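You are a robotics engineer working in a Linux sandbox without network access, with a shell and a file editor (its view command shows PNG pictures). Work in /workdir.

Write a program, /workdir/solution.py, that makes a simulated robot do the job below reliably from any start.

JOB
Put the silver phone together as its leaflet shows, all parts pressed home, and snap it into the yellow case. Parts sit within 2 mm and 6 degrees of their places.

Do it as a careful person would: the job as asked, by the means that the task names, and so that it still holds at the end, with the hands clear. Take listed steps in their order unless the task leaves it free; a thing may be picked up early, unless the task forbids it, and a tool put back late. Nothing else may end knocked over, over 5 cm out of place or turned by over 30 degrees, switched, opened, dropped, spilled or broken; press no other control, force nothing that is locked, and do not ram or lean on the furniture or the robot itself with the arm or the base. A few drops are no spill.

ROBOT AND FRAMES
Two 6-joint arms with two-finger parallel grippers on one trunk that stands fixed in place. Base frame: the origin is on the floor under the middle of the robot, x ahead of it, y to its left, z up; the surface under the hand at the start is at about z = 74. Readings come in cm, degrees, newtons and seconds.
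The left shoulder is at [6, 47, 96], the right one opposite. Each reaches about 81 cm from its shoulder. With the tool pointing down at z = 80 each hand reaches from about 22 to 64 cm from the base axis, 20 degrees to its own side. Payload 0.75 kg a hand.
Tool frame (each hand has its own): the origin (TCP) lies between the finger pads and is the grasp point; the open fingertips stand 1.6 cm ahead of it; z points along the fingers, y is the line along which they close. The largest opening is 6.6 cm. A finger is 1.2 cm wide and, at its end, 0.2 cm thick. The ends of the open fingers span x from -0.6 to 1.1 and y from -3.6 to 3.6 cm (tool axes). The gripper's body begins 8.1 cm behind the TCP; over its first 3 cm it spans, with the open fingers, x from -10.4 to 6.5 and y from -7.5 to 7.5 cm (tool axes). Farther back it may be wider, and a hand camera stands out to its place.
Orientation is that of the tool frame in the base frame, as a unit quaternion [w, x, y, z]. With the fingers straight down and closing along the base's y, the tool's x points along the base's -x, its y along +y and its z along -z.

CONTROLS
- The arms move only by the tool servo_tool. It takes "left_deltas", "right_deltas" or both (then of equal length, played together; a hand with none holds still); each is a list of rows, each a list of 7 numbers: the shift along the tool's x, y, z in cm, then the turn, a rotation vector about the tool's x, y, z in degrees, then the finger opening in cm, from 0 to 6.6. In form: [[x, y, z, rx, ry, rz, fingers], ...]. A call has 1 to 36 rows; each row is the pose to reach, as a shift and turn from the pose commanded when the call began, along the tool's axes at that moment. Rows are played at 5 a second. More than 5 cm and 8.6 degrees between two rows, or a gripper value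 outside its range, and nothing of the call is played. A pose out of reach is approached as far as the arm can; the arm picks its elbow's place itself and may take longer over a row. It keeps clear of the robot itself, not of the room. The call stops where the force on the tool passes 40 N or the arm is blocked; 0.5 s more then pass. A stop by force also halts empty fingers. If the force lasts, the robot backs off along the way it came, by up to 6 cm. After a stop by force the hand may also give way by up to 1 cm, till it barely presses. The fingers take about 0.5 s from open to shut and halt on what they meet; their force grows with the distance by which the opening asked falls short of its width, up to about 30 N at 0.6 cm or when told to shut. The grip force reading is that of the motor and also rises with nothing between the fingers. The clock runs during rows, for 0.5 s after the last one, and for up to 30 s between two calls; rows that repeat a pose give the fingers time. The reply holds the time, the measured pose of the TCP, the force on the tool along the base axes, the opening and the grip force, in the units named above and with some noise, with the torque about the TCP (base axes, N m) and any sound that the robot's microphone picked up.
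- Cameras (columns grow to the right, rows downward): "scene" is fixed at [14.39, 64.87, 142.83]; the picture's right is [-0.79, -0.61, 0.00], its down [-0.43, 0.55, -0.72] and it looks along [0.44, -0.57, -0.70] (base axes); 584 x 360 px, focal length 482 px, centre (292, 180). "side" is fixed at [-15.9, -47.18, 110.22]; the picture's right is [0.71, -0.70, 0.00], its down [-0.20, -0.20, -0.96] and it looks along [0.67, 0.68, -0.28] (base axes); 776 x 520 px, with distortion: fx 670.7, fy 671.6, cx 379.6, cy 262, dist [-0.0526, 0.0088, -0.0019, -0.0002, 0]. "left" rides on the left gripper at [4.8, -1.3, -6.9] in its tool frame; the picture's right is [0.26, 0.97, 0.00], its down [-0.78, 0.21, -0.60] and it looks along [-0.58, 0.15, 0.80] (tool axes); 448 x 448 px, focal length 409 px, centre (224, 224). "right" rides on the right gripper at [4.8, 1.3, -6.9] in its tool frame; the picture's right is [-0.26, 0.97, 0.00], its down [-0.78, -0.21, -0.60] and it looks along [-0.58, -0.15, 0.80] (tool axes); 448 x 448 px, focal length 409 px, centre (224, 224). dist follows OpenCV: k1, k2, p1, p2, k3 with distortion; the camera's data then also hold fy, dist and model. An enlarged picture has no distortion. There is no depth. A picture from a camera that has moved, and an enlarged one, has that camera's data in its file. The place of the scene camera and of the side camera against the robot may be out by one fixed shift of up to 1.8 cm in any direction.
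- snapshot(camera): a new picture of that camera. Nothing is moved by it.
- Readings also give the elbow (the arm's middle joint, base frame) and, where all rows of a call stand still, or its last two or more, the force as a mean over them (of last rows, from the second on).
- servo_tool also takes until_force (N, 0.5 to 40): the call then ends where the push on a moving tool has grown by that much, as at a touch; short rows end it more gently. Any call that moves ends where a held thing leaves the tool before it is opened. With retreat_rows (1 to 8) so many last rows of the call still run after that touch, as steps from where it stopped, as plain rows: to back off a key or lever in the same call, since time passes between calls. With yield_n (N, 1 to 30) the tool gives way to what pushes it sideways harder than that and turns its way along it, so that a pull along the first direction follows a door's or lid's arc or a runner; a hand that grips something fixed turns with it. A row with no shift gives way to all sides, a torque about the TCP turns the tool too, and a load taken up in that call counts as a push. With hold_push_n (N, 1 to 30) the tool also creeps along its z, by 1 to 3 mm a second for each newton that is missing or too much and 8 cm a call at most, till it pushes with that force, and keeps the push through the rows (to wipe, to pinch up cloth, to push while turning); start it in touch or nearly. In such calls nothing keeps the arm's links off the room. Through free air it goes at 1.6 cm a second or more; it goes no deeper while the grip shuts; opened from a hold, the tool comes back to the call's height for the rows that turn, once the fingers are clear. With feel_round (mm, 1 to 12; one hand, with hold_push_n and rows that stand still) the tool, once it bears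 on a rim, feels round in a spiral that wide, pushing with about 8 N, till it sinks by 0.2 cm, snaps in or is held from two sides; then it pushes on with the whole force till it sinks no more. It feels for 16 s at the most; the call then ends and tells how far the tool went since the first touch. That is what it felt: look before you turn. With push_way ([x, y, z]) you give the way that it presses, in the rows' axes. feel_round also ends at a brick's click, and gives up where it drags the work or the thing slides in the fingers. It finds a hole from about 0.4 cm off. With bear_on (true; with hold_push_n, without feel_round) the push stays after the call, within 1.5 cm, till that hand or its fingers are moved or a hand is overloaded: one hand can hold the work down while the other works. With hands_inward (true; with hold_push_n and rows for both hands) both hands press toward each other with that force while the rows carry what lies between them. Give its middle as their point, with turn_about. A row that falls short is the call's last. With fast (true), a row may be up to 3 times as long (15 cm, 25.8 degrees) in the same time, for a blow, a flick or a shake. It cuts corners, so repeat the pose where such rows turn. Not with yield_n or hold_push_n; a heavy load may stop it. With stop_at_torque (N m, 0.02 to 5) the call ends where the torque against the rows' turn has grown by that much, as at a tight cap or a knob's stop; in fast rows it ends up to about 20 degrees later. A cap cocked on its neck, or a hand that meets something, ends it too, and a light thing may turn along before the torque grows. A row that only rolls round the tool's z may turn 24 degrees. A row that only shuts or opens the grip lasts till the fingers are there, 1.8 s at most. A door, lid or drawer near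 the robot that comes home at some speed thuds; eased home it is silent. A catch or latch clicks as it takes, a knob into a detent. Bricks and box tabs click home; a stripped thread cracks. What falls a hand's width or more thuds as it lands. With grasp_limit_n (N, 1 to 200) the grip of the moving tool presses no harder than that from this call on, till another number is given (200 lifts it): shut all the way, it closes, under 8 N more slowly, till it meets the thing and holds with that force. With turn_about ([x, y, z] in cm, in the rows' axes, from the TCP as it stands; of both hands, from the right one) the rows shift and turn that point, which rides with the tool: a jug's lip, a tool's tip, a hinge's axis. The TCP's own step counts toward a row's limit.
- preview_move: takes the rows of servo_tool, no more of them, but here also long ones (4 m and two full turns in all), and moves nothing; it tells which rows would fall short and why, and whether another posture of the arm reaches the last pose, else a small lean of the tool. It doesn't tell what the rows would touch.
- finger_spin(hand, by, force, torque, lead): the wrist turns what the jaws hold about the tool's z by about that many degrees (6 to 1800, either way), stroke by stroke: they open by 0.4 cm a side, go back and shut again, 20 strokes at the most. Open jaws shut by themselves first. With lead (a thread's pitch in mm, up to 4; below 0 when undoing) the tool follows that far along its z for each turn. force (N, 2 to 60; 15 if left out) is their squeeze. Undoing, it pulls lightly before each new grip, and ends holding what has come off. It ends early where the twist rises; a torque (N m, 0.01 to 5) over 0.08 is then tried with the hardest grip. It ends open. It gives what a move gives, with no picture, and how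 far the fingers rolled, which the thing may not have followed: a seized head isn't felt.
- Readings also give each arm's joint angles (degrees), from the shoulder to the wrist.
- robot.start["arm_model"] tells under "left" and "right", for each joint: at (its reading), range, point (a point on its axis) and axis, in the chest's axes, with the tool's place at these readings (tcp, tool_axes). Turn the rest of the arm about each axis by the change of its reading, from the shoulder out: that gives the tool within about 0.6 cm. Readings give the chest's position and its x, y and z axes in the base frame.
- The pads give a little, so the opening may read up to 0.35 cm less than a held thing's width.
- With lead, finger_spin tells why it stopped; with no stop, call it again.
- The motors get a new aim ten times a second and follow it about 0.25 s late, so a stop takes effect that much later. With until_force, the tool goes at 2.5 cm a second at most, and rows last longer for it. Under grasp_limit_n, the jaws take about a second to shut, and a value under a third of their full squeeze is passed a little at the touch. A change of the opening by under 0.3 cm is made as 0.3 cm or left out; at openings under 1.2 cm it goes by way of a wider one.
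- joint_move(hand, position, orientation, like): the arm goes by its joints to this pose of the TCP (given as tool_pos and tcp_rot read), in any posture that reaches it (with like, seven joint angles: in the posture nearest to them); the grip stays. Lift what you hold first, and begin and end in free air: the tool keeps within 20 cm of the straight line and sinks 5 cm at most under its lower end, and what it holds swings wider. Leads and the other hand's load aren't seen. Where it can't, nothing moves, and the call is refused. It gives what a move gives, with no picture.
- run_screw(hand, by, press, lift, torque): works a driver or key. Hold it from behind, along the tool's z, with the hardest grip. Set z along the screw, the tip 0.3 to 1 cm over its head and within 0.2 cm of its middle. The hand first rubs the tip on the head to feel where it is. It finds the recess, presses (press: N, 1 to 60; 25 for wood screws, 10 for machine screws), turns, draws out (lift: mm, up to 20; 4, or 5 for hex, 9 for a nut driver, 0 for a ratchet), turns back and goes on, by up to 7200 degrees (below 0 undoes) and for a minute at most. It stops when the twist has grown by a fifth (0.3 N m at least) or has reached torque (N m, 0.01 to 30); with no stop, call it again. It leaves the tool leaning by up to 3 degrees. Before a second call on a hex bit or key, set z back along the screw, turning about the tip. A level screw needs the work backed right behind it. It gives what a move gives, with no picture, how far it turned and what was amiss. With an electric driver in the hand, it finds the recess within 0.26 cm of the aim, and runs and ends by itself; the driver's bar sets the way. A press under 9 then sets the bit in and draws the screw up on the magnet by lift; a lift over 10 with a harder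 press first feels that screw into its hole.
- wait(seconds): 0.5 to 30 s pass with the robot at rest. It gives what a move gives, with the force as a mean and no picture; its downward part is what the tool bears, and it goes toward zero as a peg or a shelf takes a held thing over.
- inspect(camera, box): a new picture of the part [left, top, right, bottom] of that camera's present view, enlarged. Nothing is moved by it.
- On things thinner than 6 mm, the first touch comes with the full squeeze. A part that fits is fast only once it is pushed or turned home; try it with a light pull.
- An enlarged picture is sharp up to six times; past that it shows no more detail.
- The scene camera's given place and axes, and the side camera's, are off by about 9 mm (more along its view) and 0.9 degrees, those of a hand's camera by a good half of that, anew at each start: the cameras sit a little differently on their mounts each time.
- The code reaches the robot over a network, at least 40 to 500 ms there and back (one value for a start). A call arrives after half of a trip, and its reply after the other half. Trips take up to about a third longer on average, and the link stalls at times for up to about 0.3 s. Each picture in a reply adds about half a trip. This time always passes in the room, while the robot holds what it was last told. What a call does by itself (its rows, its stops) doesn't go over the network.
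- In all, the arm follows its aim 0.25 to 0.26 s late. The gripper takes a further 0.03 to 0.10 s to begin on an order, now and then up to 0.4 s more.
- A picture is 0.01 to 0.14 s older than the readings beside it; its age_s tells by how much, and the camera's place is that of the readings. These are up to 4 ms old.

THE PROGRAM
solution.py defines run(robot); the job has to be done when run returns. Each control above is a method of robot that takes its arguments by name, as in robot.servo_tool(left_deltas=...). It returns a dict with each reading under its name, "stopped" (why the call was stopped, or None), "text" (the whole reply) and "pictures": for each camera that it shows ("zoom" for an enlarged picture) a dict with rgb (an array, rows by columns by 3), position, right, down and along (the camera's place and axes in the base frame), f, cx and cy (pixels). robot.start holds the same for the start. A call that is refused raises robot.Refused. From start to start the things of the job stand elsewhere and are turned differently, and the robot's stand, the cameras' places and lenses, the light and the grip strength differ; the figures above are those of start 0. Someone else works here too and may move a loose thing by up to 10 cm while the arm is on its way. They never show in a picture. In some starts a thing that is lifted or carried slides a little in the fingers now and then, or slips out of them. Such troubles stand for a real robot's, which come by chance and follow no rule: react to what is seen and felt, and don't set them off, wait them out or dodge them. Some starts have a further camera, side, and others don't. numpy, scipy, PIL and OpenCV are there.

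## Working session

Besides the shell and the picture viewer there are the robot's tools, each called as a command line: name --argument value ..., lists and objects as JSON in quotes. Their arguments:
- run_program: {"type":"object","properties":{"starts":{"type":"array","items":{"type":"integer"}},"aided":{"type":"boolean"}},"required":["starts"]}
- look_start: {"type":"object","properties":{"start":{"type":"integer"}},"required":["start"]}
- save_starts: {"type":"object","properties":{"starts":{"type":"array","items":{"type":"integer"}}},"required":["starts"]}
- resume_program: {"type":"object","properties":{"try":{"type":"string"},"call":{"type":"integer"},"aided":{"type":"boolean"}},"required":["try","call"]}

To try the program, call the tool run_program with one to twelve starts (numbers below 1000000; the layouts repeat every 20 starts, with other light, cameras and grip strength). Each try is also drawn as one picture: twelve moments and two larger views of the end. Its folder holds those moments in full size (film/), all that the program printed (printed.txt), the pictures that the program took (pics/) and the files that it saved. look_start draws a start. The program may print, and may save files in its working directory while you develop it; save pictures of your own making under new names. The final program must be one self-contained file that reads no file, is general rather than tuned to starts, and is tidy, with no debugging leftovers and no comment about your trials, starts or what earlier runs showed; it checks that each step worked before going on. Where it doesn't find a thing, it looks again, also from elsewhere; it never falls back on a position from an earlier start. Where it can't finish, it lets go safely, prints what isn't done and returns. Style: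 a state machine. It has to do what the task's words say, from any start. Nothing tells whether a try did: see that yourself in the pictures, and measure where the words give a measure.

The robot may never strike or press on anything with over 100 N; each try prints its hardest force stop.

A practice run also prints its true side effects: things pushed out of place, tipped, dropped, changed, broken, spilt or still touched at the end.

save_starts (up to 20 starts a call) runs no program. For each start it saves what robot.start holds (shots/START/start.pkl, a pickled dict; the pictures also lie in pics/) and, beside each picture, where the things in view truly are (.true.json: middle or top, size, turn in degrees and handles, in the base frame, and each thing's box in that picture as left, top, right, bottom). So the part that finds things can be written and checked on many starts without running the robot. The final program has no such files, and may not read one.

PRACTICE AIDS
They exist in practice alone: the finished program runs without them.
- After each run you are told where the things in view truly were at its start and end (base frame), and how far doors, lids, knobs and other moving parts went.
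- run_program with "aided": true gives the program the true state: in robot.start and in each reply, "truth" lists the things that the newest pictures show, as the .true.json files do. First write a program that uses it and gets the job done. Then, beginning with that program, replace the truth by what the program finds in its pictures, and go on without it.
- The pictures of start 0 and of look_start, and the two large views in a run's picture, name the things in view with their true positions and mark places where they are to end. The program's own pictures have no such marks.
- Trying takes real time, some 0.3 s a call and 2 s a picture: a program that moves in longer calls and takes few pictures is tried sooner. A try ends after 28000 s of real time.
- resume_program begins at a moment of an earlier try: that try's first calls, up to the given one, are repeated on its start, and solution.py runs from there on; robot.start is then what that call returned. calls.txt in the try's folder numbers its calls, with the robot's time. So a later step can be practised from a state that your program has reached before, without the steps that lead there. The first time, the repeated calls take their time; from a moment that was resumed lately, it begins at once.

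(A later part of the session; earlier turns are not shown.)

View /workdir/v/sc0.png

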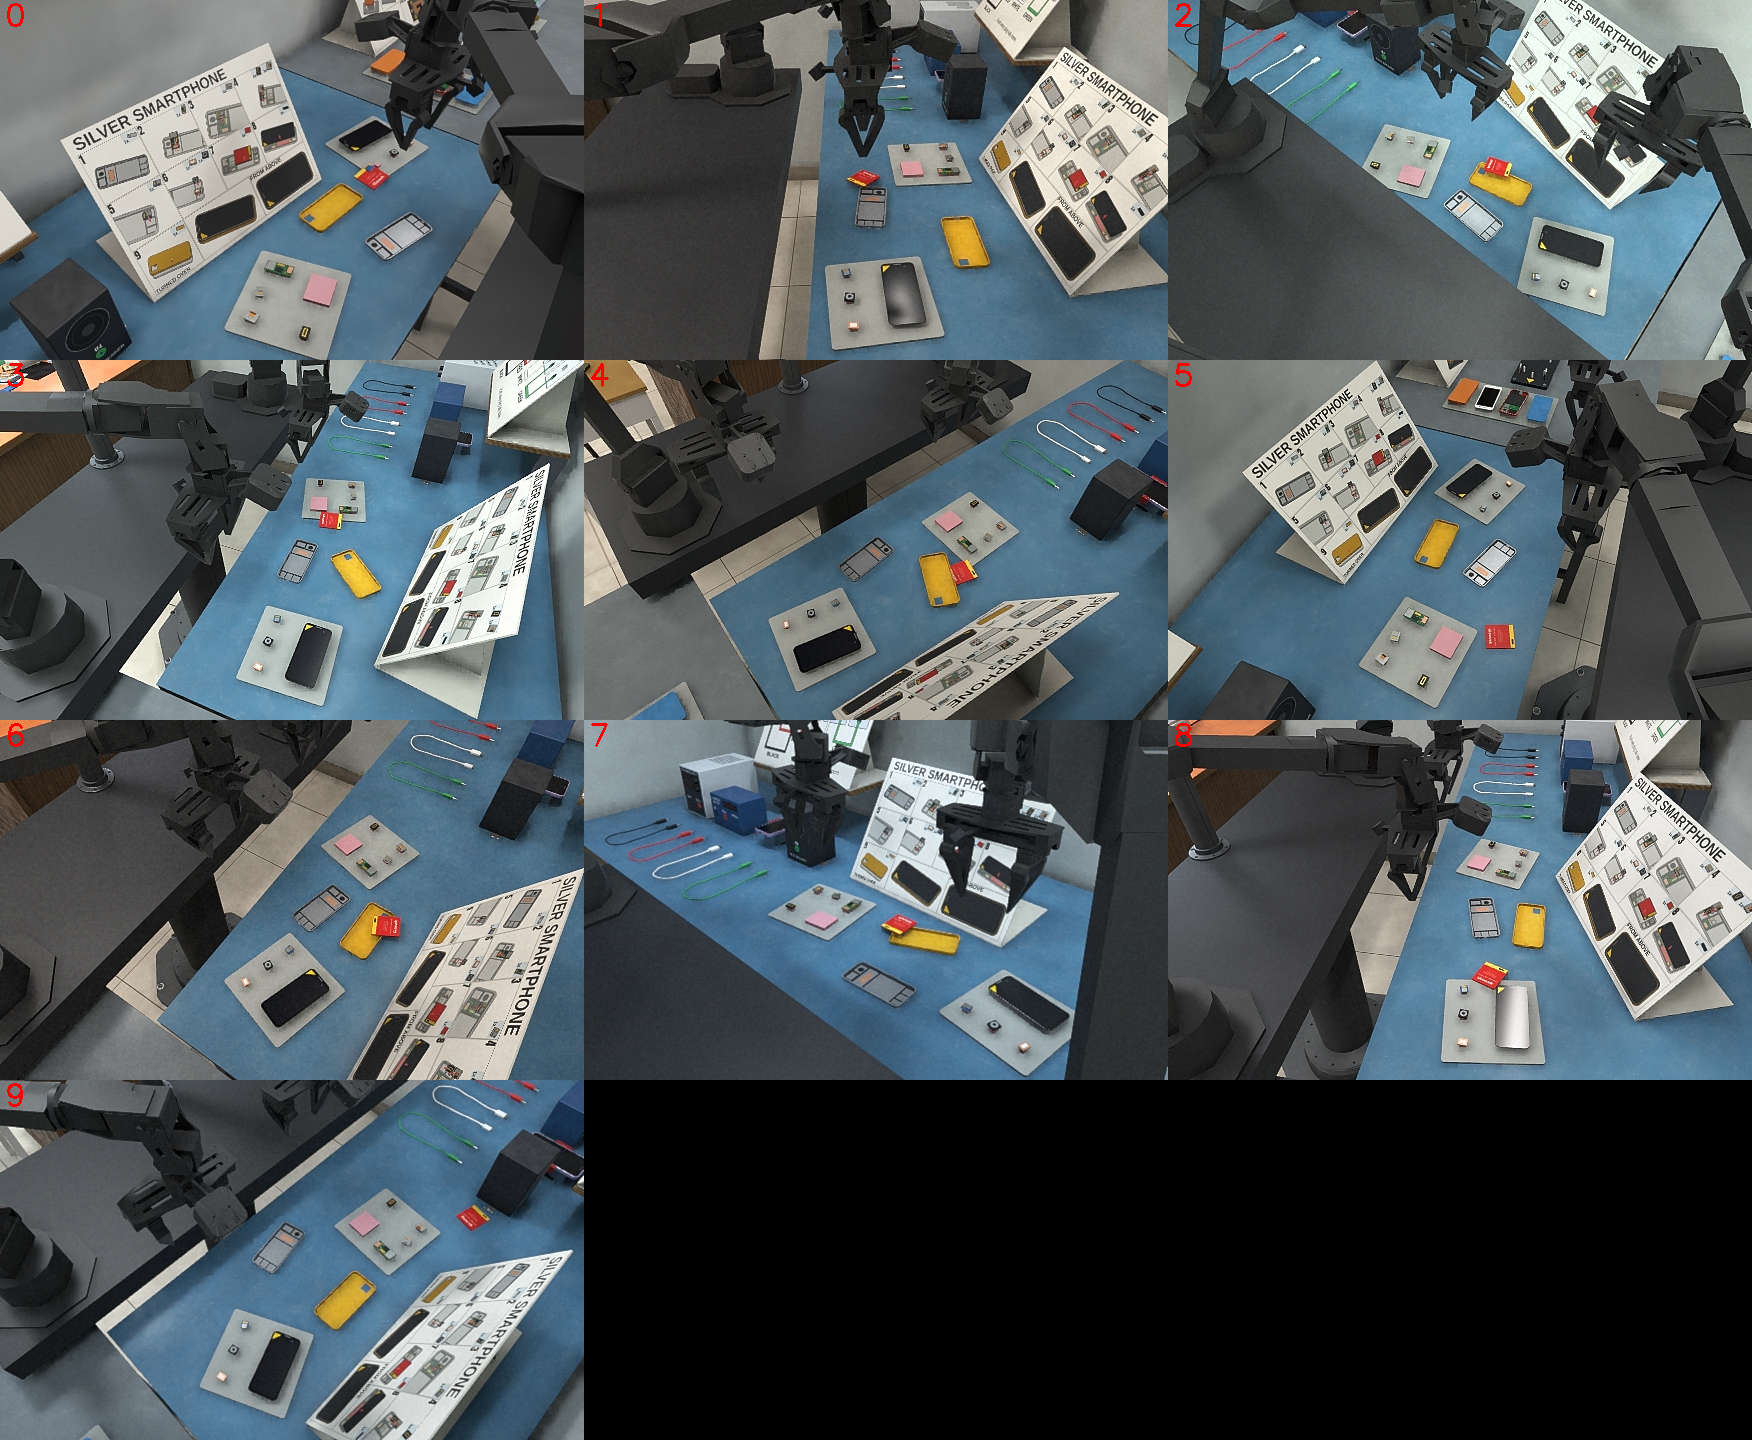

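View /workdir/v/sc1.png

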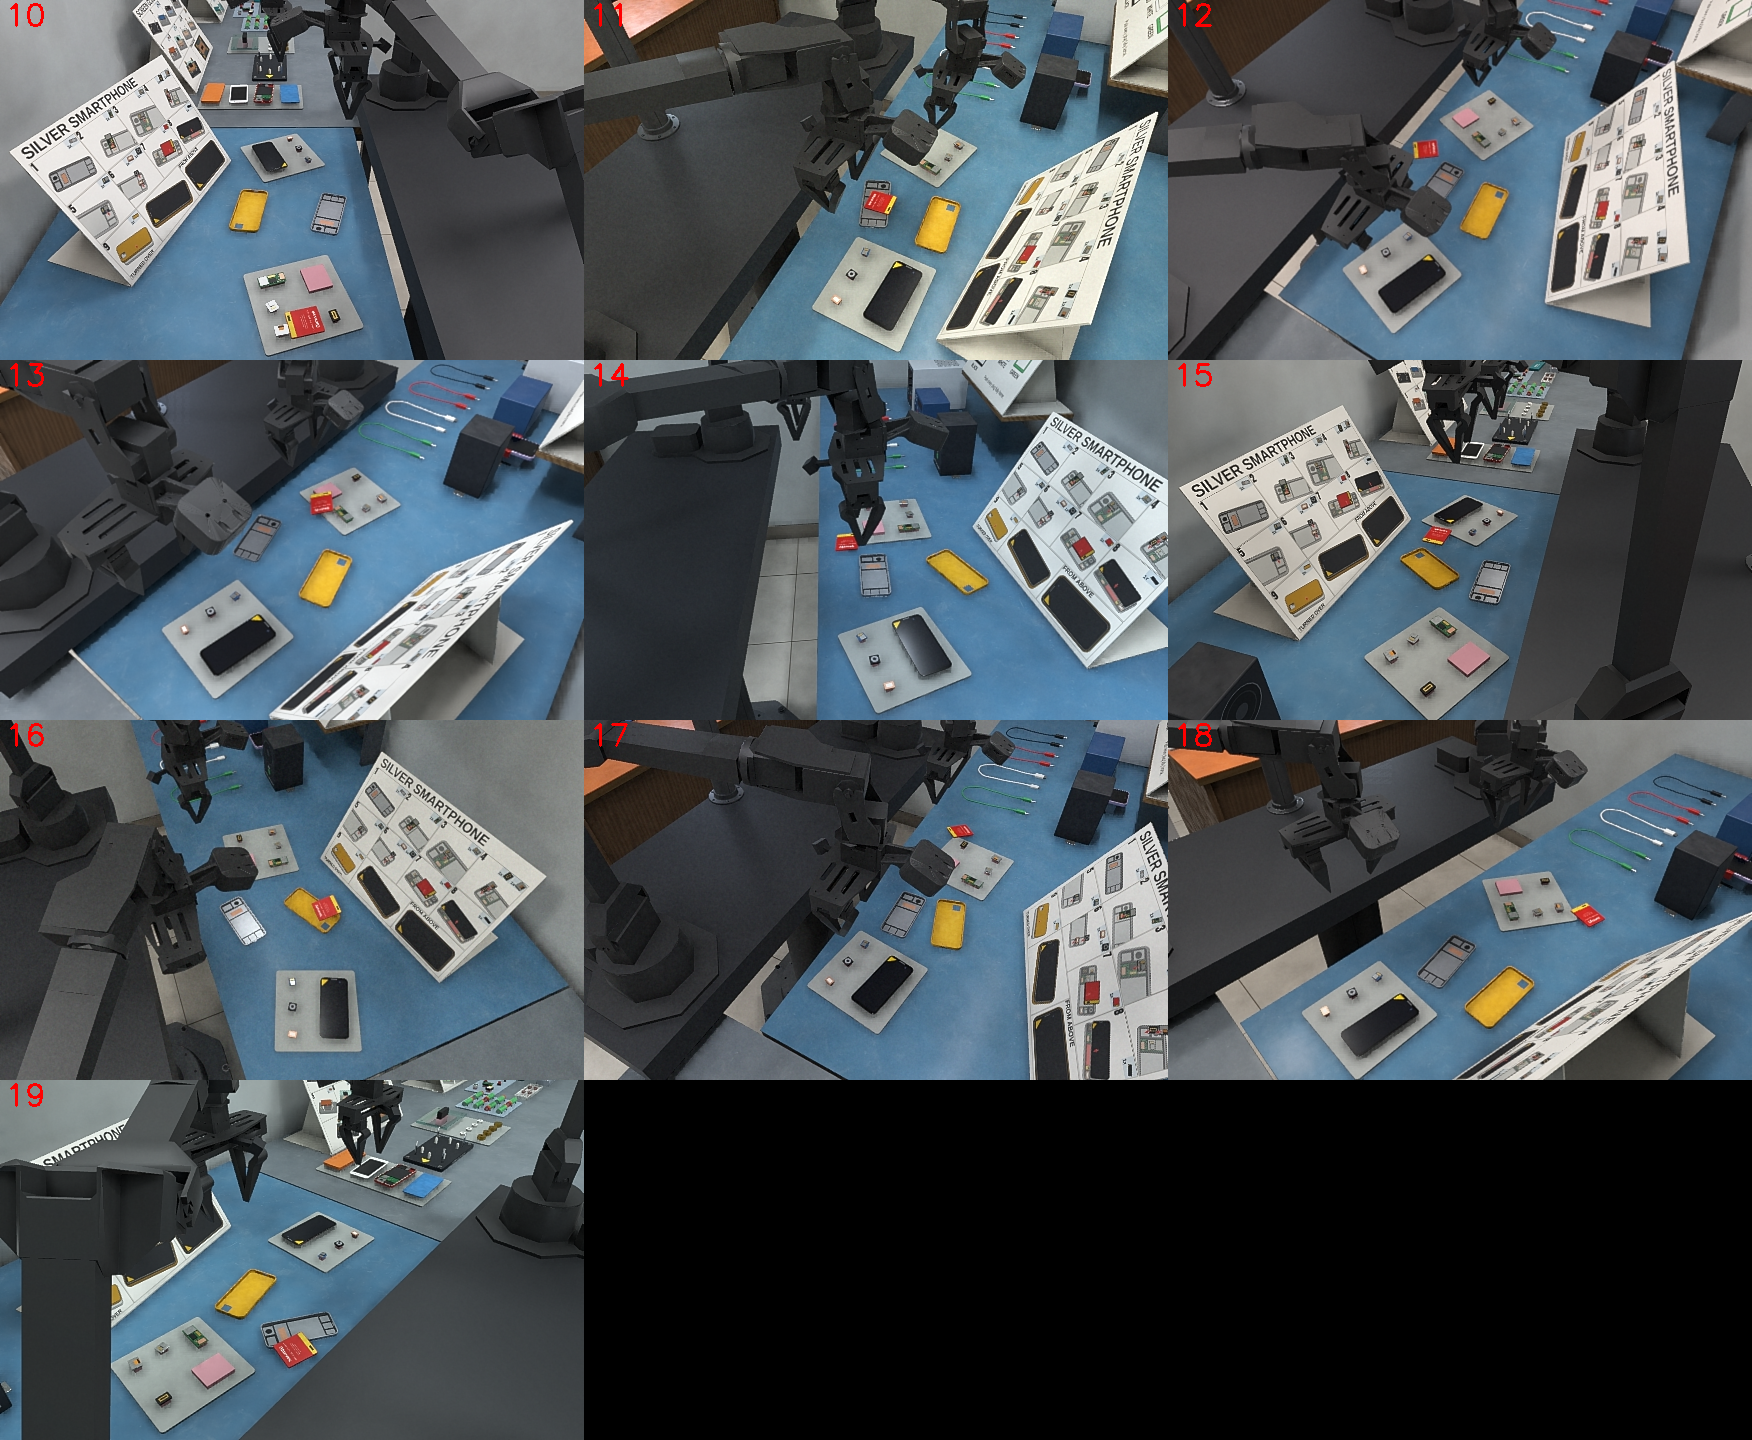

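```bash
cd /workdir; cat > solution.py <<'E'
import numpy as np, pickle
from PIL import Image
from scipy.spatial.transform import Rotation as Rot
def Q(q): return Rot.from_quat([q[1],q[2],q[3],q[0]]).as_matrix()
def run(robot):
    r=robot.start
    print([m for m in dir(robot) if not m.startswith('_')])
    for i,box in enumerate([[60,100,180,220],[140,70,260,190],[210,40,330,160],[90,190,210,310],[170,140,290,260]]):
        z=robot.inspect(camera='scene',box=box)
        p=z['pictures']['zoom']
        print({k:(v if k!='rgb' else v.shape) for k,v in p.items()}, z['text'])
        Image.fromarray(p['rgb']).save(f'z{i}.png')
    for i,box in enumerate([[0,224,224,448],[224,224,448,448],[280,100,440,200],[290,120,330,180]]):
        z=robot.inspect(camera='left',box=box)
        p=z['pictures']['zoom']
        print({k:(v if k!='rgb' else v.shape) for k,v in p.items()})
        Image.fromarray(p['rgb']).save(f'l{i}.png')
    r=robot.servo_tool(left_deltas=[[0,0,1,0,0,0,6.6],[0,0,2,0,0,0,6.6]])
    print(r.keys(), r['pictures'].keys()); print(r['text'])
    r=robot.snapshot(camera='left'); print(r.keys(), r['text'])
    r=robot.wait(seconds=1); print(r.keys(), r['text'])
    print(robot.preview_move(left_deltas=[[0,0,10,0,0,0,6.6],[0,0,20,0,0,90,6.6]]))
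E
```

```text
(no output)
```

run_program --starts '[0]' --aided true

```text
start 0: the program ran to its end; ended at 4 s after 13 calls; force stops 0; side effects: none; picture: runs/003_start0/film.png
truly, at the start (base frame, cm): yellow phone case middle [48.8, 7.9, 74.4], turned -98.0 degrees; earpiece speaker middle [36.5, 33.9, 75.5], turned 19.0 degrees; square loudspeaker middle [46.5, -13.7, 75.5], turned -113.0 degrees; vibration motor middle [45.4, -19.1, 75.5], turned -21.0 degrees; silver phone frame middle [34.5, 6.3, 74.3], turned -106.0 degrees; green logic board middle [47.4, 26.4, 75.4], turned -71.0 degrees; steel shield lid middle [47.0, 32.1, 75.4], turned -57.0 degrees; camera module middle [45.0, 36.7, 75.5], turned -80.0 degrees; blue charging board middle [48.3, -6.1, 75.2], turned 94.0 degrees; slim red battery middle [46.9, -4.6, 74.6], turned -10.0 degrees; black touch screen middle [54.8, -15.3, 75.4], turned -104.0 degrees; square parts board middle [51.4, -14.6, 74.6], turned -101.0 degrees; square parts board middle [42.2, 30.0, 74.6], turned -71.0 degrees; smartphone leaflet middle [67.1, 22.0, 87.3], turned -97.0 degrees; blue silicone pad middle [42.0, -48.8, 75.4], turned -88.0 degrees
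truly, at the end (base frame, cm): yellow phone case middle [48.8, 7.9, 74.4], turned -98.0 degrees; earpiece speaker middle [36.5, 33.9, 75.5], turned 19.0 degrees; square loudspeaker middle [46.5, -13.7, 75.5], turned -113.0 degrees; vibration motor middle [45.4, -19.1, 75.5], turned -21.0 degrees; silver phone frame middle [34.5, 6.3, 74.3], turned -106.0 degrees; green logic board middle [47.4, 26.4, 75.4], turned -71.0 degrees; steel shield lid middle [47.0, 32.1, 75.4], turned -57.0 degrees; camera module middle [45.0, 36.7, 75.5], turned -80.0 degrees; blue charging board middle [48.3, -6.1, 75.2], turned 94.0 degrees; slim red battery middle [46.9, -4.6, 74.6], turned -10.0 degrees; black touch screen middle [54.8, -15.3, 75.4], turned -104.0 degrees; square parts board middle [51.4, -14.6, 74.6], turned -101.0 degrees; square parts board middle [42.2, 30.0, 74.6], turned -71.0 degrees; smartphone leaflet middle [67.1, 22.0, 87.3], turned -97.0 degrees; blue silicone pad middle [42.0, -48.8, 75.4], turned -88.0 degrees
-0.71]
right_torque: [0.07, -0.06, -0.01]
right_grip_width: 6.61
right_gripper_force: 0.0
right_joint angles: [51.2, 13.2, 0.0, 82.9, 0.0, 84.6, 51.1]
right_elbow: [13.91, -37.09, 123.81]
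chest position: [-0.01, -0.01, 96.0]
chest axes: [[1.0, 0.0, 0.0], [0.0, 1.0, 0.0], [0.0, 0.0, 1.0]]
{'stopped': None, 'text': 'every row is in reach', 'every row is in reach': '', 'truth': [{'name': 'yellow phone case', 'centre': [48.8, 7.9, 74.4], 'size': [13.3, 6.4, 0.9], 'yaw': -98.0, 'tilt': 0, 'foot_top_z': [74.0, 74.9]}, {'name': 'earpiece speaker', 'centre': [36.5, 33.9, 75.5], 'size': [1.4, 2.1, 0.4], 'yaw': 19.0, 'tilt': 0, 'foot_top_z': [75.3, 75.7]}, {'name': 'square loudspeaker', 'centre': [46.5, -13.7, 75.5], 'size': [1.6, 1.6, 0.4], 'yaw': -113.0, 'tilt': 0, 'foot_top_z': [75.3, 75.7]}, {'name': 'vibration motor', 'centre': [45.4, -19.1, 75.5], 'size': [1.6, 1.2, 0.4], 'yaw': -21.0, 'tilt': 0, 'foot_top_z': [75.3, 75.7]}, {'name': 'silver phone frame', 'centre': [34.5, 6.3, 74.3], 'size': [12.8, 5.9, 0.6], 'yaw': -106.0, 'tilt': 0, 'foot_top_z': [74.0, 74.6]}, {'name': 'green logic board', 'centre': [47.4, 26.4, 75.4], 'size': [2.2, 5.0, 0.3], 'yaw': -71.0, 'tilt': 0, 'foot_top_z': [75.3, 75.6]}, {'name': 'steel shield lid', 'centre': [47.0, 32.1, 75.4], 'size': [1.9, 1.7, 0.1], 'yaw': -57.0, 'tilt': 0, 'foot_top_z': [75.3, 75.4]}, {'name': 'camera module', 'centre': [45.0, 36.7, 75.5], 'size': [1.7, 2.2, 0.4], 'yaw': -80.0, 'tilt': 0, 'foot_top_z': [75.3, 75.7]}, {'name': 'blue charging board', 'centre': [48.3, -6.1, 75.2], 'size': [1.6, 1.5, 0.4], 'yaw': 94.0, 'tilt': 170, 'foot_top_z': [74.9, 75.6]}, {'name': 'slim red battery', 'centre': [46.9, -4.6, 74.6], 'size': [5.7, 5.0, 0.4], 'yaw': -10.0, 'tilt': 10, 'foot_top_z': [74.0, 75.3]}, {'name': 'black touch screen', 'centre': [54.8, -15.3, 75.4], 'size': [12.7, 5.8, 0.3], 'yaw': -104.0, 'tilt': 0, 'foot_top_z': [75.3, 75.6]}, {'name': 'square parts board', 'centre': [51.4, -14.6, 74.6], 'size': [17.0,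 17.0, 1.3], 'yaw': -101.0, 'tilt': 0, 'foot_top_z': [74.0, 75.3]}, {'name': 'square parts board', 'centre': [42.2, 30.0, 74.6], 'size': [17.0, 17.0, 1.3], 'yaw': -71.0, 'tilt': 0, 'foot_top_z': [74.0, 75.3]}, {'name': 'smartphone leaflet', 'centre': [67.1, 22.0, 87.3], 'size': [42.0, 19.3, 26.5], 'yaw': -97.0, 'tilt': 0, 'foot_top_z': [74.0, 100.5]}, {'name': 'blue silicone pad', 'centre': [42.0, -48.8, 75.4], 'size': [12.8, 5.9, 0.3], 'yaw': -88.0, 'tilt': 0, 'foot_top_z': [75.3, 75.6]}], 'pictures': {}}
```

```bash
cd /workdir; ls runs/003_start0 runs/003_start0/*/; grep -v '^\(left\|right\|chest\)' runs/003_start0/printed.txt | cut -c1-600; cat runs/003_start0/calls.txt
```

```text
runs/003_start0:
calls.txt
film
film.png
l0.png
l1.png
l2.png
l3.png
pics
printed.txt
solution.py
z0.png
z1.png
z2.png
z3.png
z4.png

runs/003_start0/film/:
00_0s.png
01_0s.png
02_0s.png
03_0s.png
04_0s.png
05_0s.png
06_4s.png
07_4s.png
08_4s.png
09_4s.png
10_4s.png
11_4s.png

runs/003_start0/pics/:
000_left.json
000_left.png
000_right.json
000_right.png
000_scene.json
000_scene.png
000_side.json
000_side.png
001_zoom.json
001_zoom.png
002_zoom.json
002_zoom.png
003_zoom.json
003_zoom.png
004_zoom.json
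004_zoom.png
005_zoom.json
005_zoom.png
006_zoom.json
006_zoom.png
007_zoom.json
007_zoom.png
008_zoom.json
008_zoom.png
009_zoom.json
009_zoom.png
011_left.json
011_left.png
['Refused', 'start']
{'position': array([ 14.39,  64.87, 142.83]), 'right': array([-0.7923, -0.6102,  0.    ]), 'down': array([-0.4254,  0.5523, -0.7169]), 'along': array([ 0.4374, -0.568 , -0.6971]), 'f': 1445.9, 'cx': 808.0, 'cy': 240.0, 'age_s': 0.022, 'rgb': (360, 584, 3)} 3.00 times; it has an f, cx and cy of its own
{'position': array([ 14.39,  64.87, 142.83]), 'right': array([-0.7923, -0.6102,  0.    ]), 'down': array([-0.4254,  0.5523, -0.7169]), 'along': array([ 0.4374, -0.568 , -0.6971]), 'f': 1445.9, 'cx': 568.0, 'cy': 330.0, 'age_s': 0.035, 'rgb': (360, 584, 3)} 3.00 times; it has an f, cx and cy of its own
{'position': array([ 14.39,  64.87, 142.83]), 'right': array([-0.7923, -0.6102,  0.    ]), 'down': array([-0.4254,  0.5523, -0.7169]), 'along': array([ 0.4374, -0.568 , -0.6971]), 'f': 1445.9, 'cx': 358.0, 'cy': 420.0, 'age_s': 0.026, 'rgb': (360, 584, 3)} 3.00 times; it has an f, cx and cy of its own
{'position': array([ 14.39,  64.87, 142.83]), 'right': array([-0.7923, -0.6102,  0.    ]), 'down': array([-0.4254,  0.5523, -0.7169]), 'along': array([ 0.4374, -0.568 , -0.6971]), 'f': 1445.9, 'cx': 718.0, 'cy': -30.0, 'age_s': 0.039, 'rgb': (360, 584, 3)} 3.00 times; it has an f, cx and cy of its own
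{'position': array([ 14.39,  64.87, 142.83]), 'right': array([-0.7923, -0.6102,  0.    ]), 'down': array([-0.4254,  0.5523, -0.7169]), 'along': array([ 0.4374, -0.568 , -0.6971]), 'f': 1445.9, 'cx': 478.0, 'cy': 120.0, 'age_s': 0.03, 'rgb': (360, 584, 3)} 3.00 times; it has an f, cx and cy of its own
{'position': array([ 27.85,  12.41, 111.58]), 'right': array([-0.2553,  0.9668,  0.012 ]), 'down': array([0.7818, 0.1991, 0.5908]), 'along': array([ 0.5688,  0.1602, -0.8067]), 'f': 817.7, 'cx': 448.0, 'cy': 0.0, 'age_s': 0.043, 'rgb': (448, 448, 3)}
{'position': array([ 27.85,  12.41, 111.58]), 'right': array([-0.2553,  0.9668,  0.012 ]), 'down': array([0.7818, 0.1991, 0.5908]), 'along': array([ 0.5688,  0.1602, -0.8067]), 'f': 817.7, 'cx': 0.0, 'cy': 0.0, 'age_s': 0.033, 'rgb': (448, 448, 3)}
{'position': array([ 27.85,  12.41, 111.58]), 'right': array([-0.2553,  0.9668,  0.012 ]), 'down': array([0.7818, 0.1991, 0.5908]), 'along': array([ 0.5688,  0.1602, -0.8067]), 'f': 1144.7, 'cx': -156.8, 'cy': 431.2, 'age_s': 0.047, 'rgb': (448, 448, 3)}
{'position': array([ 27.85,  12.41, 111.59]), 'right': array([-0.2553,  0.9668,  0.012 ]), 'down': array([0.7818, 0.1991, 0.5908]), 'along': array([ 0.5688,  0.1601, -0.8067]), 'f': 3052.6, 'cx': -418.1, 'cy': 776.5, 'age_s': 0.034, 'rgb': (448, 448, 3)}
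dict_keys(['stopped', 'text', 'clock', 'left_tool_pos', 'left_tcp_rot', 'left_wrist_force', 'left_torque', 'left_grip_width', 'left_gripper_force', 'left_joint angles', 'left_elbow', 'right_tool_pos', 'right_tcp_rot', 'right_wrist_force', 'right_torque', 'right_grip_width', 'right_gripper_force', 'right_joint angles', 'right_elbow', "left joints allow a turn about the tool's z of", 'chest position', 'chest axes', 'truth', 'pictures']) dict_keys([])
clock: 2.7
dict_keys(['stopped', 'text', 'taken', 'truth', 'pictures']) taken
dict_keys(['stopped', 'text', 'clock', 'left_tool_pos', 'left_tcp_rot', 'left_wrist_force', 'left_mean force', 'left_torque', 'left_grip_width', 'left_gripper_force', 'left_joint angles', 'left_elbow', 'right_tool_pos', 'right_tcp_rot', 'right_wrist_force', 'right_mean force', 'right_torque', 'right_grip_width', 'right_gripper_force', 'right_joint angles', 'right_elbow', 'chest position', 'chest axes', 'truth', 'pictures']) clock: 4.3
{'stopped': None, 'text': 'every row is in reach', 'every row is in reach': '', 'truth': [{'name': 'yellow phone case', 'centre': [48.8, 7.9, 74.4], 'size': [13.3, 6.4, 0.9], 'yaw': -98.0, 'tilt': 0, 'foot_top_z': [74.0, 74.9]}, {'name': 'earpiece speaker', 'centre': [36.5, 33.9, 75.5], 'size': [1.4, 2.1, 0.4], 'yaw': 19.0, 'tilt': 0, 'foot_top_z': [75.3, 75.7]}, {'name': 'square loudspeaker', 'centre': [46.5, -13.7, 75.5], 'size': [1.6, 1.6, 0.4], 'yaw': -113.0, 'tilt': 0, 'foot_top_z': [75.3, 75.7]}, {'name': 'vibration motor', 'centre': [45.4, -19.1, 75.5], 'size': [1.6, 1.2, 0.4], 'yaw': -
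1 0.1 s inspect
2 0.2 s inspect
3 0.4 s inspect
4 0.6 s inspect
5 0.8 s inspect
6 1.0 s inspect
7 1.2 s inspect
8 1.4 s inspect
9 1.6 s inspect
10 2.7 s servo_tool
11 2.7 s snapshot
12 4.3 s wait
13 4.4 s preview_move
```

```bash
cd /workdir; python3 -c "
import cv2,numpy as np
d='runs/003_start0/'
z=[cv2.imread(d+f'z{i}.png') for i in range(5)]
z.append(z[0]*0)
cv2.imwrite('v/a.png',np.vstack([np.hstack(z[:3]),np.hstack(z[3:])]))
l=[cv2.imread(d+f'l{i}.png') for i in range(4)]
cv2.imwrite('v/b.png',np.hstack([cv2.rotate(l[1],1),cv2.rotate(l[0],1),l[2],l[3]]))
"; grep -a "allow" runs/003_start0/printed.txt | tail -1
```

```text
left joints allow a turn about the tool's z of: [220.0, -120.0]
```

View /workdir/v/a.png

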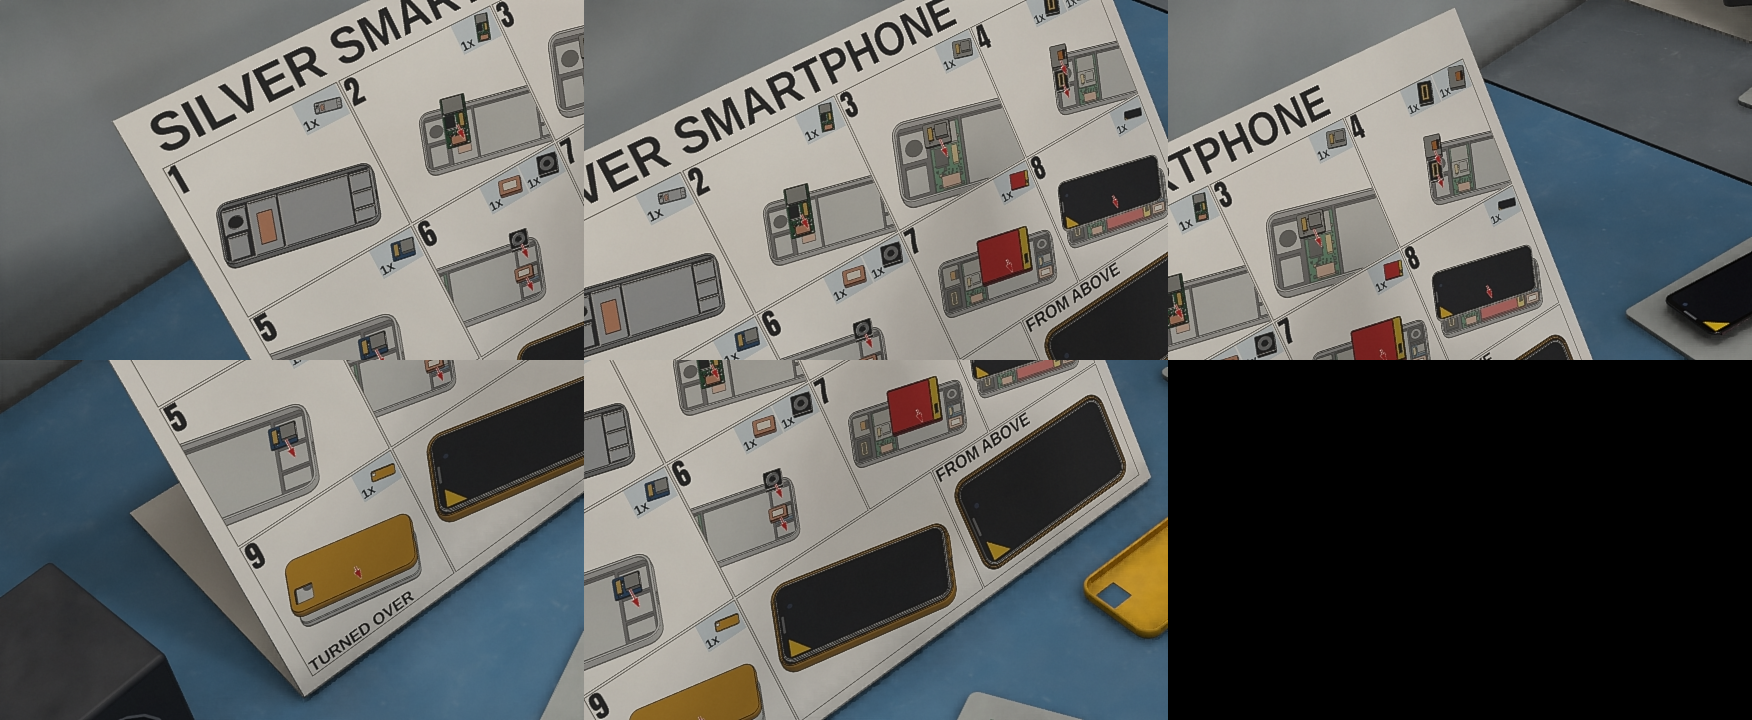

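View /workdir/v/b.png

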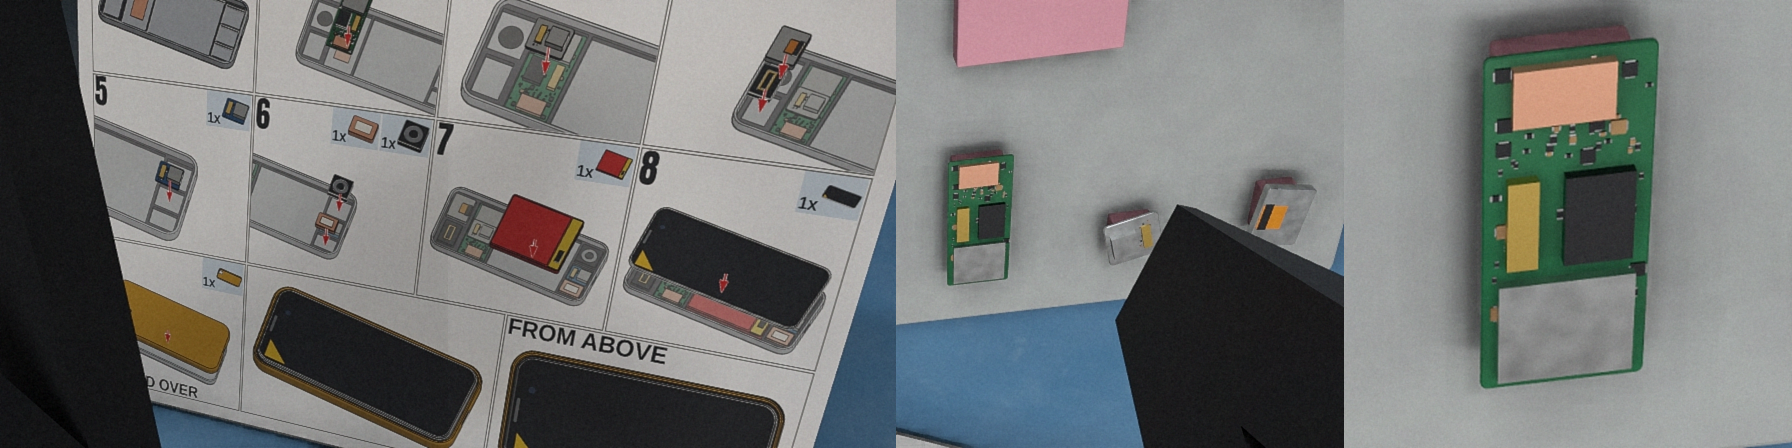

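```bash
cd /workdir; mkdir -p src; cat > src/x0.py <<'E'
import numpy as np, pickle, time
from PIL import Image
from scipy.spatial.transform import Rotation as Rot
def Q(q): return Rot.from_quat([q[1],q[2],q[3],q[0]]).as_matrix()
DOWN=np.diag([-1.,1,-1])
def Rz(a): return Rot.from_euler('z',a,degrees=True).as_matrix()
class Arm:
    def __init__(s,robot,side):
        s.robot,s.side,s.grip=robot,side,6.6
        s.take(robot.start)
    def take(s,r):
        s.r=r; s.p=np.array(r[s.side+'_tool_pos']); s.R=Q(r[s.side+'_tcp_rot'])
    def rel(s,dp,dr=(0,0,0),grip=None,step=3,hold=1,**kw):
        if grip is not None: s.grip=grip
        d=s.R.T@np.array(dp,float); w=s.R.T@np.array(dr,float)
        n=int(max(1,np.ceil(np.linalg.norm(d)/step),np.ceil(np.linalg.norm(w)/7)))
        rows=[[*(d*k/n),*(w*k/n),s.grip] for k in range(1,n+1)]
        rows+=[rows[-1]]*hold
        r=s.robot.servo_tool(**{s.side+'_deltas':[[float(x) for x in q] for q in rows]},**kw); s.take(r); return r
    def go(s,p,R,n=2,**kw):
        for i in range(n):
            r=s.rel(np.array(p)-s.p,Rot.from_matrix(R@s.R.T).as_rotvec(degrees=True),**kw)
            if r['stopped']: print('stopped',r['stopped'])
        return r
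def proj(p,X):
    d=np.array(X)-p['position']; z=d@p['along']
    return np.array([p['f']*(d@p['right'])/z+p['cx'],p['f']*(d@p['down'])/z+p['cy']])
E
cat src/x0.py - > solution.py <<'E'
def run(robot):
    t0=time.time()
    out={}
    for i,(x,y) in enumerate([(185,140),(228,122),(268,100),(135,222),(187,190),(240,160),(277,135),(170,262),(122,172)]):
        out[f'leaf{i}']=robot.inspect(camera='scene',box=[x-45,y-30,x+45,y+30])['pictures']['zoom']
    print('t',time.time()-t0)
    T={t['name']:t for t in robot.start['truth']}
    L=Arm(robot,'left'); Rr=Arm(robot,'right')
    for a,names in ((L,['silver phone frame','yellow phone case','green logic board','steel shield lid','camera module','earpiece speaker']),(Rr,['blue charging board','square loudspeaker','vibration motor','slim red battery','black touch screen'])):
        for n in names:
            c=np.array(T[n]['centre'])
            big=T[n]['size'][0]>5
            a.go(c+[-3 if big else -2,0,9 if big else 6],DOWN)
            r=robot.snapshot(camera=a.side); p=r['pictures'][a.side]
            out[n]=p; print(n,a.p-c,Rot.from_matrix(a.R@DOWN.T).as_rotvec(degrees=True).round(2),a.r[a.side+'_wrist_force'],'t',time.time()-t0)
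            u,v=proj(p,c); h=112 if big else 60
            u=np.clip(u,h,448-h); v=np.clip(v,h,448-h)
            out[n+'z']=robot.inspect(camera=a.side,box=[u-h,v-h,u+h,v+h])['pictures']['zoom']
        a.go([33,25 if a is L else -25,100],DOWN,1)
    pickle.dump(out,open('out.pkl','wb'))
E
```

```text
(no output)
```

run_program --starts '[0]' --aided true

```text
start 0: the program ran to its end; ended at 36 s after 55 calls; force stops 0; side effects: none; picture: runs/004_start0/film.png
truly, at the start (base frame, cm): yellow phone case middle [48.8, 7.9, 74.4], turned -98.0 degrees; earpiece speaker middle [36.5, 33.9, 75.5], turned 19.0 degrees; square loudspeaker middle [46.5, -13.7, 75.5], turned -113.0 degrees; vibration motor middle [45.4, -19.1, 75.5], turned -21.0 degrees; silver phone frame middle [34.5, 6.3, 74.3], turned -106.0 degrees; green logic board middle [47.4, 26.4, 75.4], turned -71.0 degrees; steel shield lid middle [47.0, 32.1, 75.4], turned -57.0 degrees; camera module middle [45.0, 36.7, 75.5], turned -80.0 degrees; blue charging board middle [48.3, -6.1, 75.2], turned 94.0 degrees; slim red battery middle [46.9, -4.6, 74.6], turned -10.0 degrees; black touch screen middle [54.8, -15.3, 75.4], turned -104.0 degrees; square parts board middle [51.4, -14.6, 74.6], turned -101.0 degrees; square parts board middle [42.2, 30.0, 74.6], turned -71.0 degrees; smartphone leaflet middle [67.1, 22.0, 87.3], turned -97.0 degrees; blue silicone pad middle [42.0, -48.8, 75.4], turned -88.0 degrees
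truly, at the end (base frame, cm): yellow phone case middle [48.8, 7.9, 74.4], turned -98.0 degrees; earpiece speaker middle [36.5, 33.9, 75.5], turned 19.0 degrees; square loudspeaker middle [46.5, -13.7, 75.5], turned -113.0 degrees; vibration motor middle [45.4, -19.1, 75.5], turned -21.0 degrees; silver phone frame middle [34.5, 6.3, 74.3], turned -106.0 degrees; green logic board middle [47.4, 26.4, 75.4], turned -71.0 degrees; steel shield lid middle [47.0, 32.1, 75.4], turned -57.0 degrees; camera module middle [45.0, 36.7, 75.5], turned -80.0 degrees; blue charging board middle [48.3, -6.1, 75.2], turned 94.0 degrees; slim red battery middle [46.9, -4.6, 74.6], turned -10.0 degrees; black touch screen middle [54.8, -15.3, 75.4], turned -104.0 degrees; square parts board middle [42.2, 30.0, 74.6], turned -71.0 degrees; square parts board middle [51.4, -14.6, 74.6], turned -101.0 degrees; blue silicone pad middle [42.0, -48.8, 75.4], turned -88.0 degrees; smartphone leaflet middle [67.1, 22.0, 87.3], turned -97.0 degrees; long parts board middle [54.3, -48.8, 74.6], turned -90.0 degrees
t 2.711181402206421
silver phone frame [-2.91 -0.16  9.09] [-0.34 -0.11  0.11] [0.0, 1.5, 2.1] t 4.862052917480469
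yellow phone case [-3.06 -0.08  8.95] [ 0.11  0.   -0.46] [-9.9, 9.1, 0.3] t 7.156094312667847
green logic board [-1.91  0.01  6.  ] [-0.11  0.23  0.34] [8.7, -3.6, -3.2] t 9.674139261245728
steel shield lid [-1.96 -0.02  6.06] [-0.23 -0.11  0.11] [8.5, -4.3, -3.5] t 11.491937398910522
camera module [-2.11  0.12  6.15] [ 0.    0.   -0.11] [0.5, -0.7, -2.7] t 13.217691421508789
earpiece speaker [-1.91  0.01  5.95] [ 0.   -0.46 -0.11] [6.8, -2.3, -3.3] t 15.089651107788086
blue charging board [-1.94  0.04  6.09] [0.11 0.23 0.  ] [-8.5, -9.9, 1.3] t 18.58158779144287
square loudspeaker [-2.04 -0.05  5.86] [ 0.11  0.11 -0.11] [3.2, 3.5, -3.5] t 20.43980383872986
vibration motor [-2.01 -0.09  6.03] [ 0.11 -0.23  0.  ] [7.6, 5.9, -2.3] t 22.17585587501526
slim red battery [-3.08  0.01  9.1 ] [ 0.   -0.11  0.  ] [-6.8, -8.8, 0.3] t 24.334689617156982
black touch screen [-3.17 -0.01  8.85] [-0.11  0.23  0.11] [4.7, 4.1, -2.5] t 26.37179708480835
```

```bash
cd /workdir; cat > vu.py <<'E'
import cv2,numpy as np,pickle
def sheet(ims,fn,cols=4,size=None,labels=None):
    ims=[np.ascontiguousarray(i if i.ndim==3 else np.dstack([i]*3)) for i in ims]
    if size: ims=[cv2.resize(i,(size,int(size*i.shape[0]/i.shape[1])),interpolation=cv2.INTER_AREA if i.shape[1]>size else cv2.INTER_CUBIC) for i in ims]
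    h=max(i.shape[0] for i in ims); w=max(i.shape[1] for i in ims)
    rows=(len(ims)+cols-1)//cols
    S=np.zeros((rows*h,cols*w,3),np.uint8)
    for k,i in enumerate(ims):
        y,x=k//cols*h,k%cols*w
        S[y:y+i.shape[0],x:x+i.shape[1]]=i
        if labels: cv2.putText(S,str(labels[k]),(x+4,y+16),0,0.5,(255,0,0),1,cv2.LINE_AA)
    cv2.imwrite(fn,S[:,:,::-1])
E
python3 -c "
from vu import *
o=pickle.load(open('runs/004_start0/out.pkl','rb'))
sheet([o[f'leaf{i}']['rgb'] for i in range(9)],'v/a.png',3)
ks=[k for k in o if k.endswith('z')]
sheet([o[k]['rgb'] for k in ks]+[o['steel shield lid']['rgb']],'v/b.png',4,labels=ks+[''])
"
```

```text
(no output)
```

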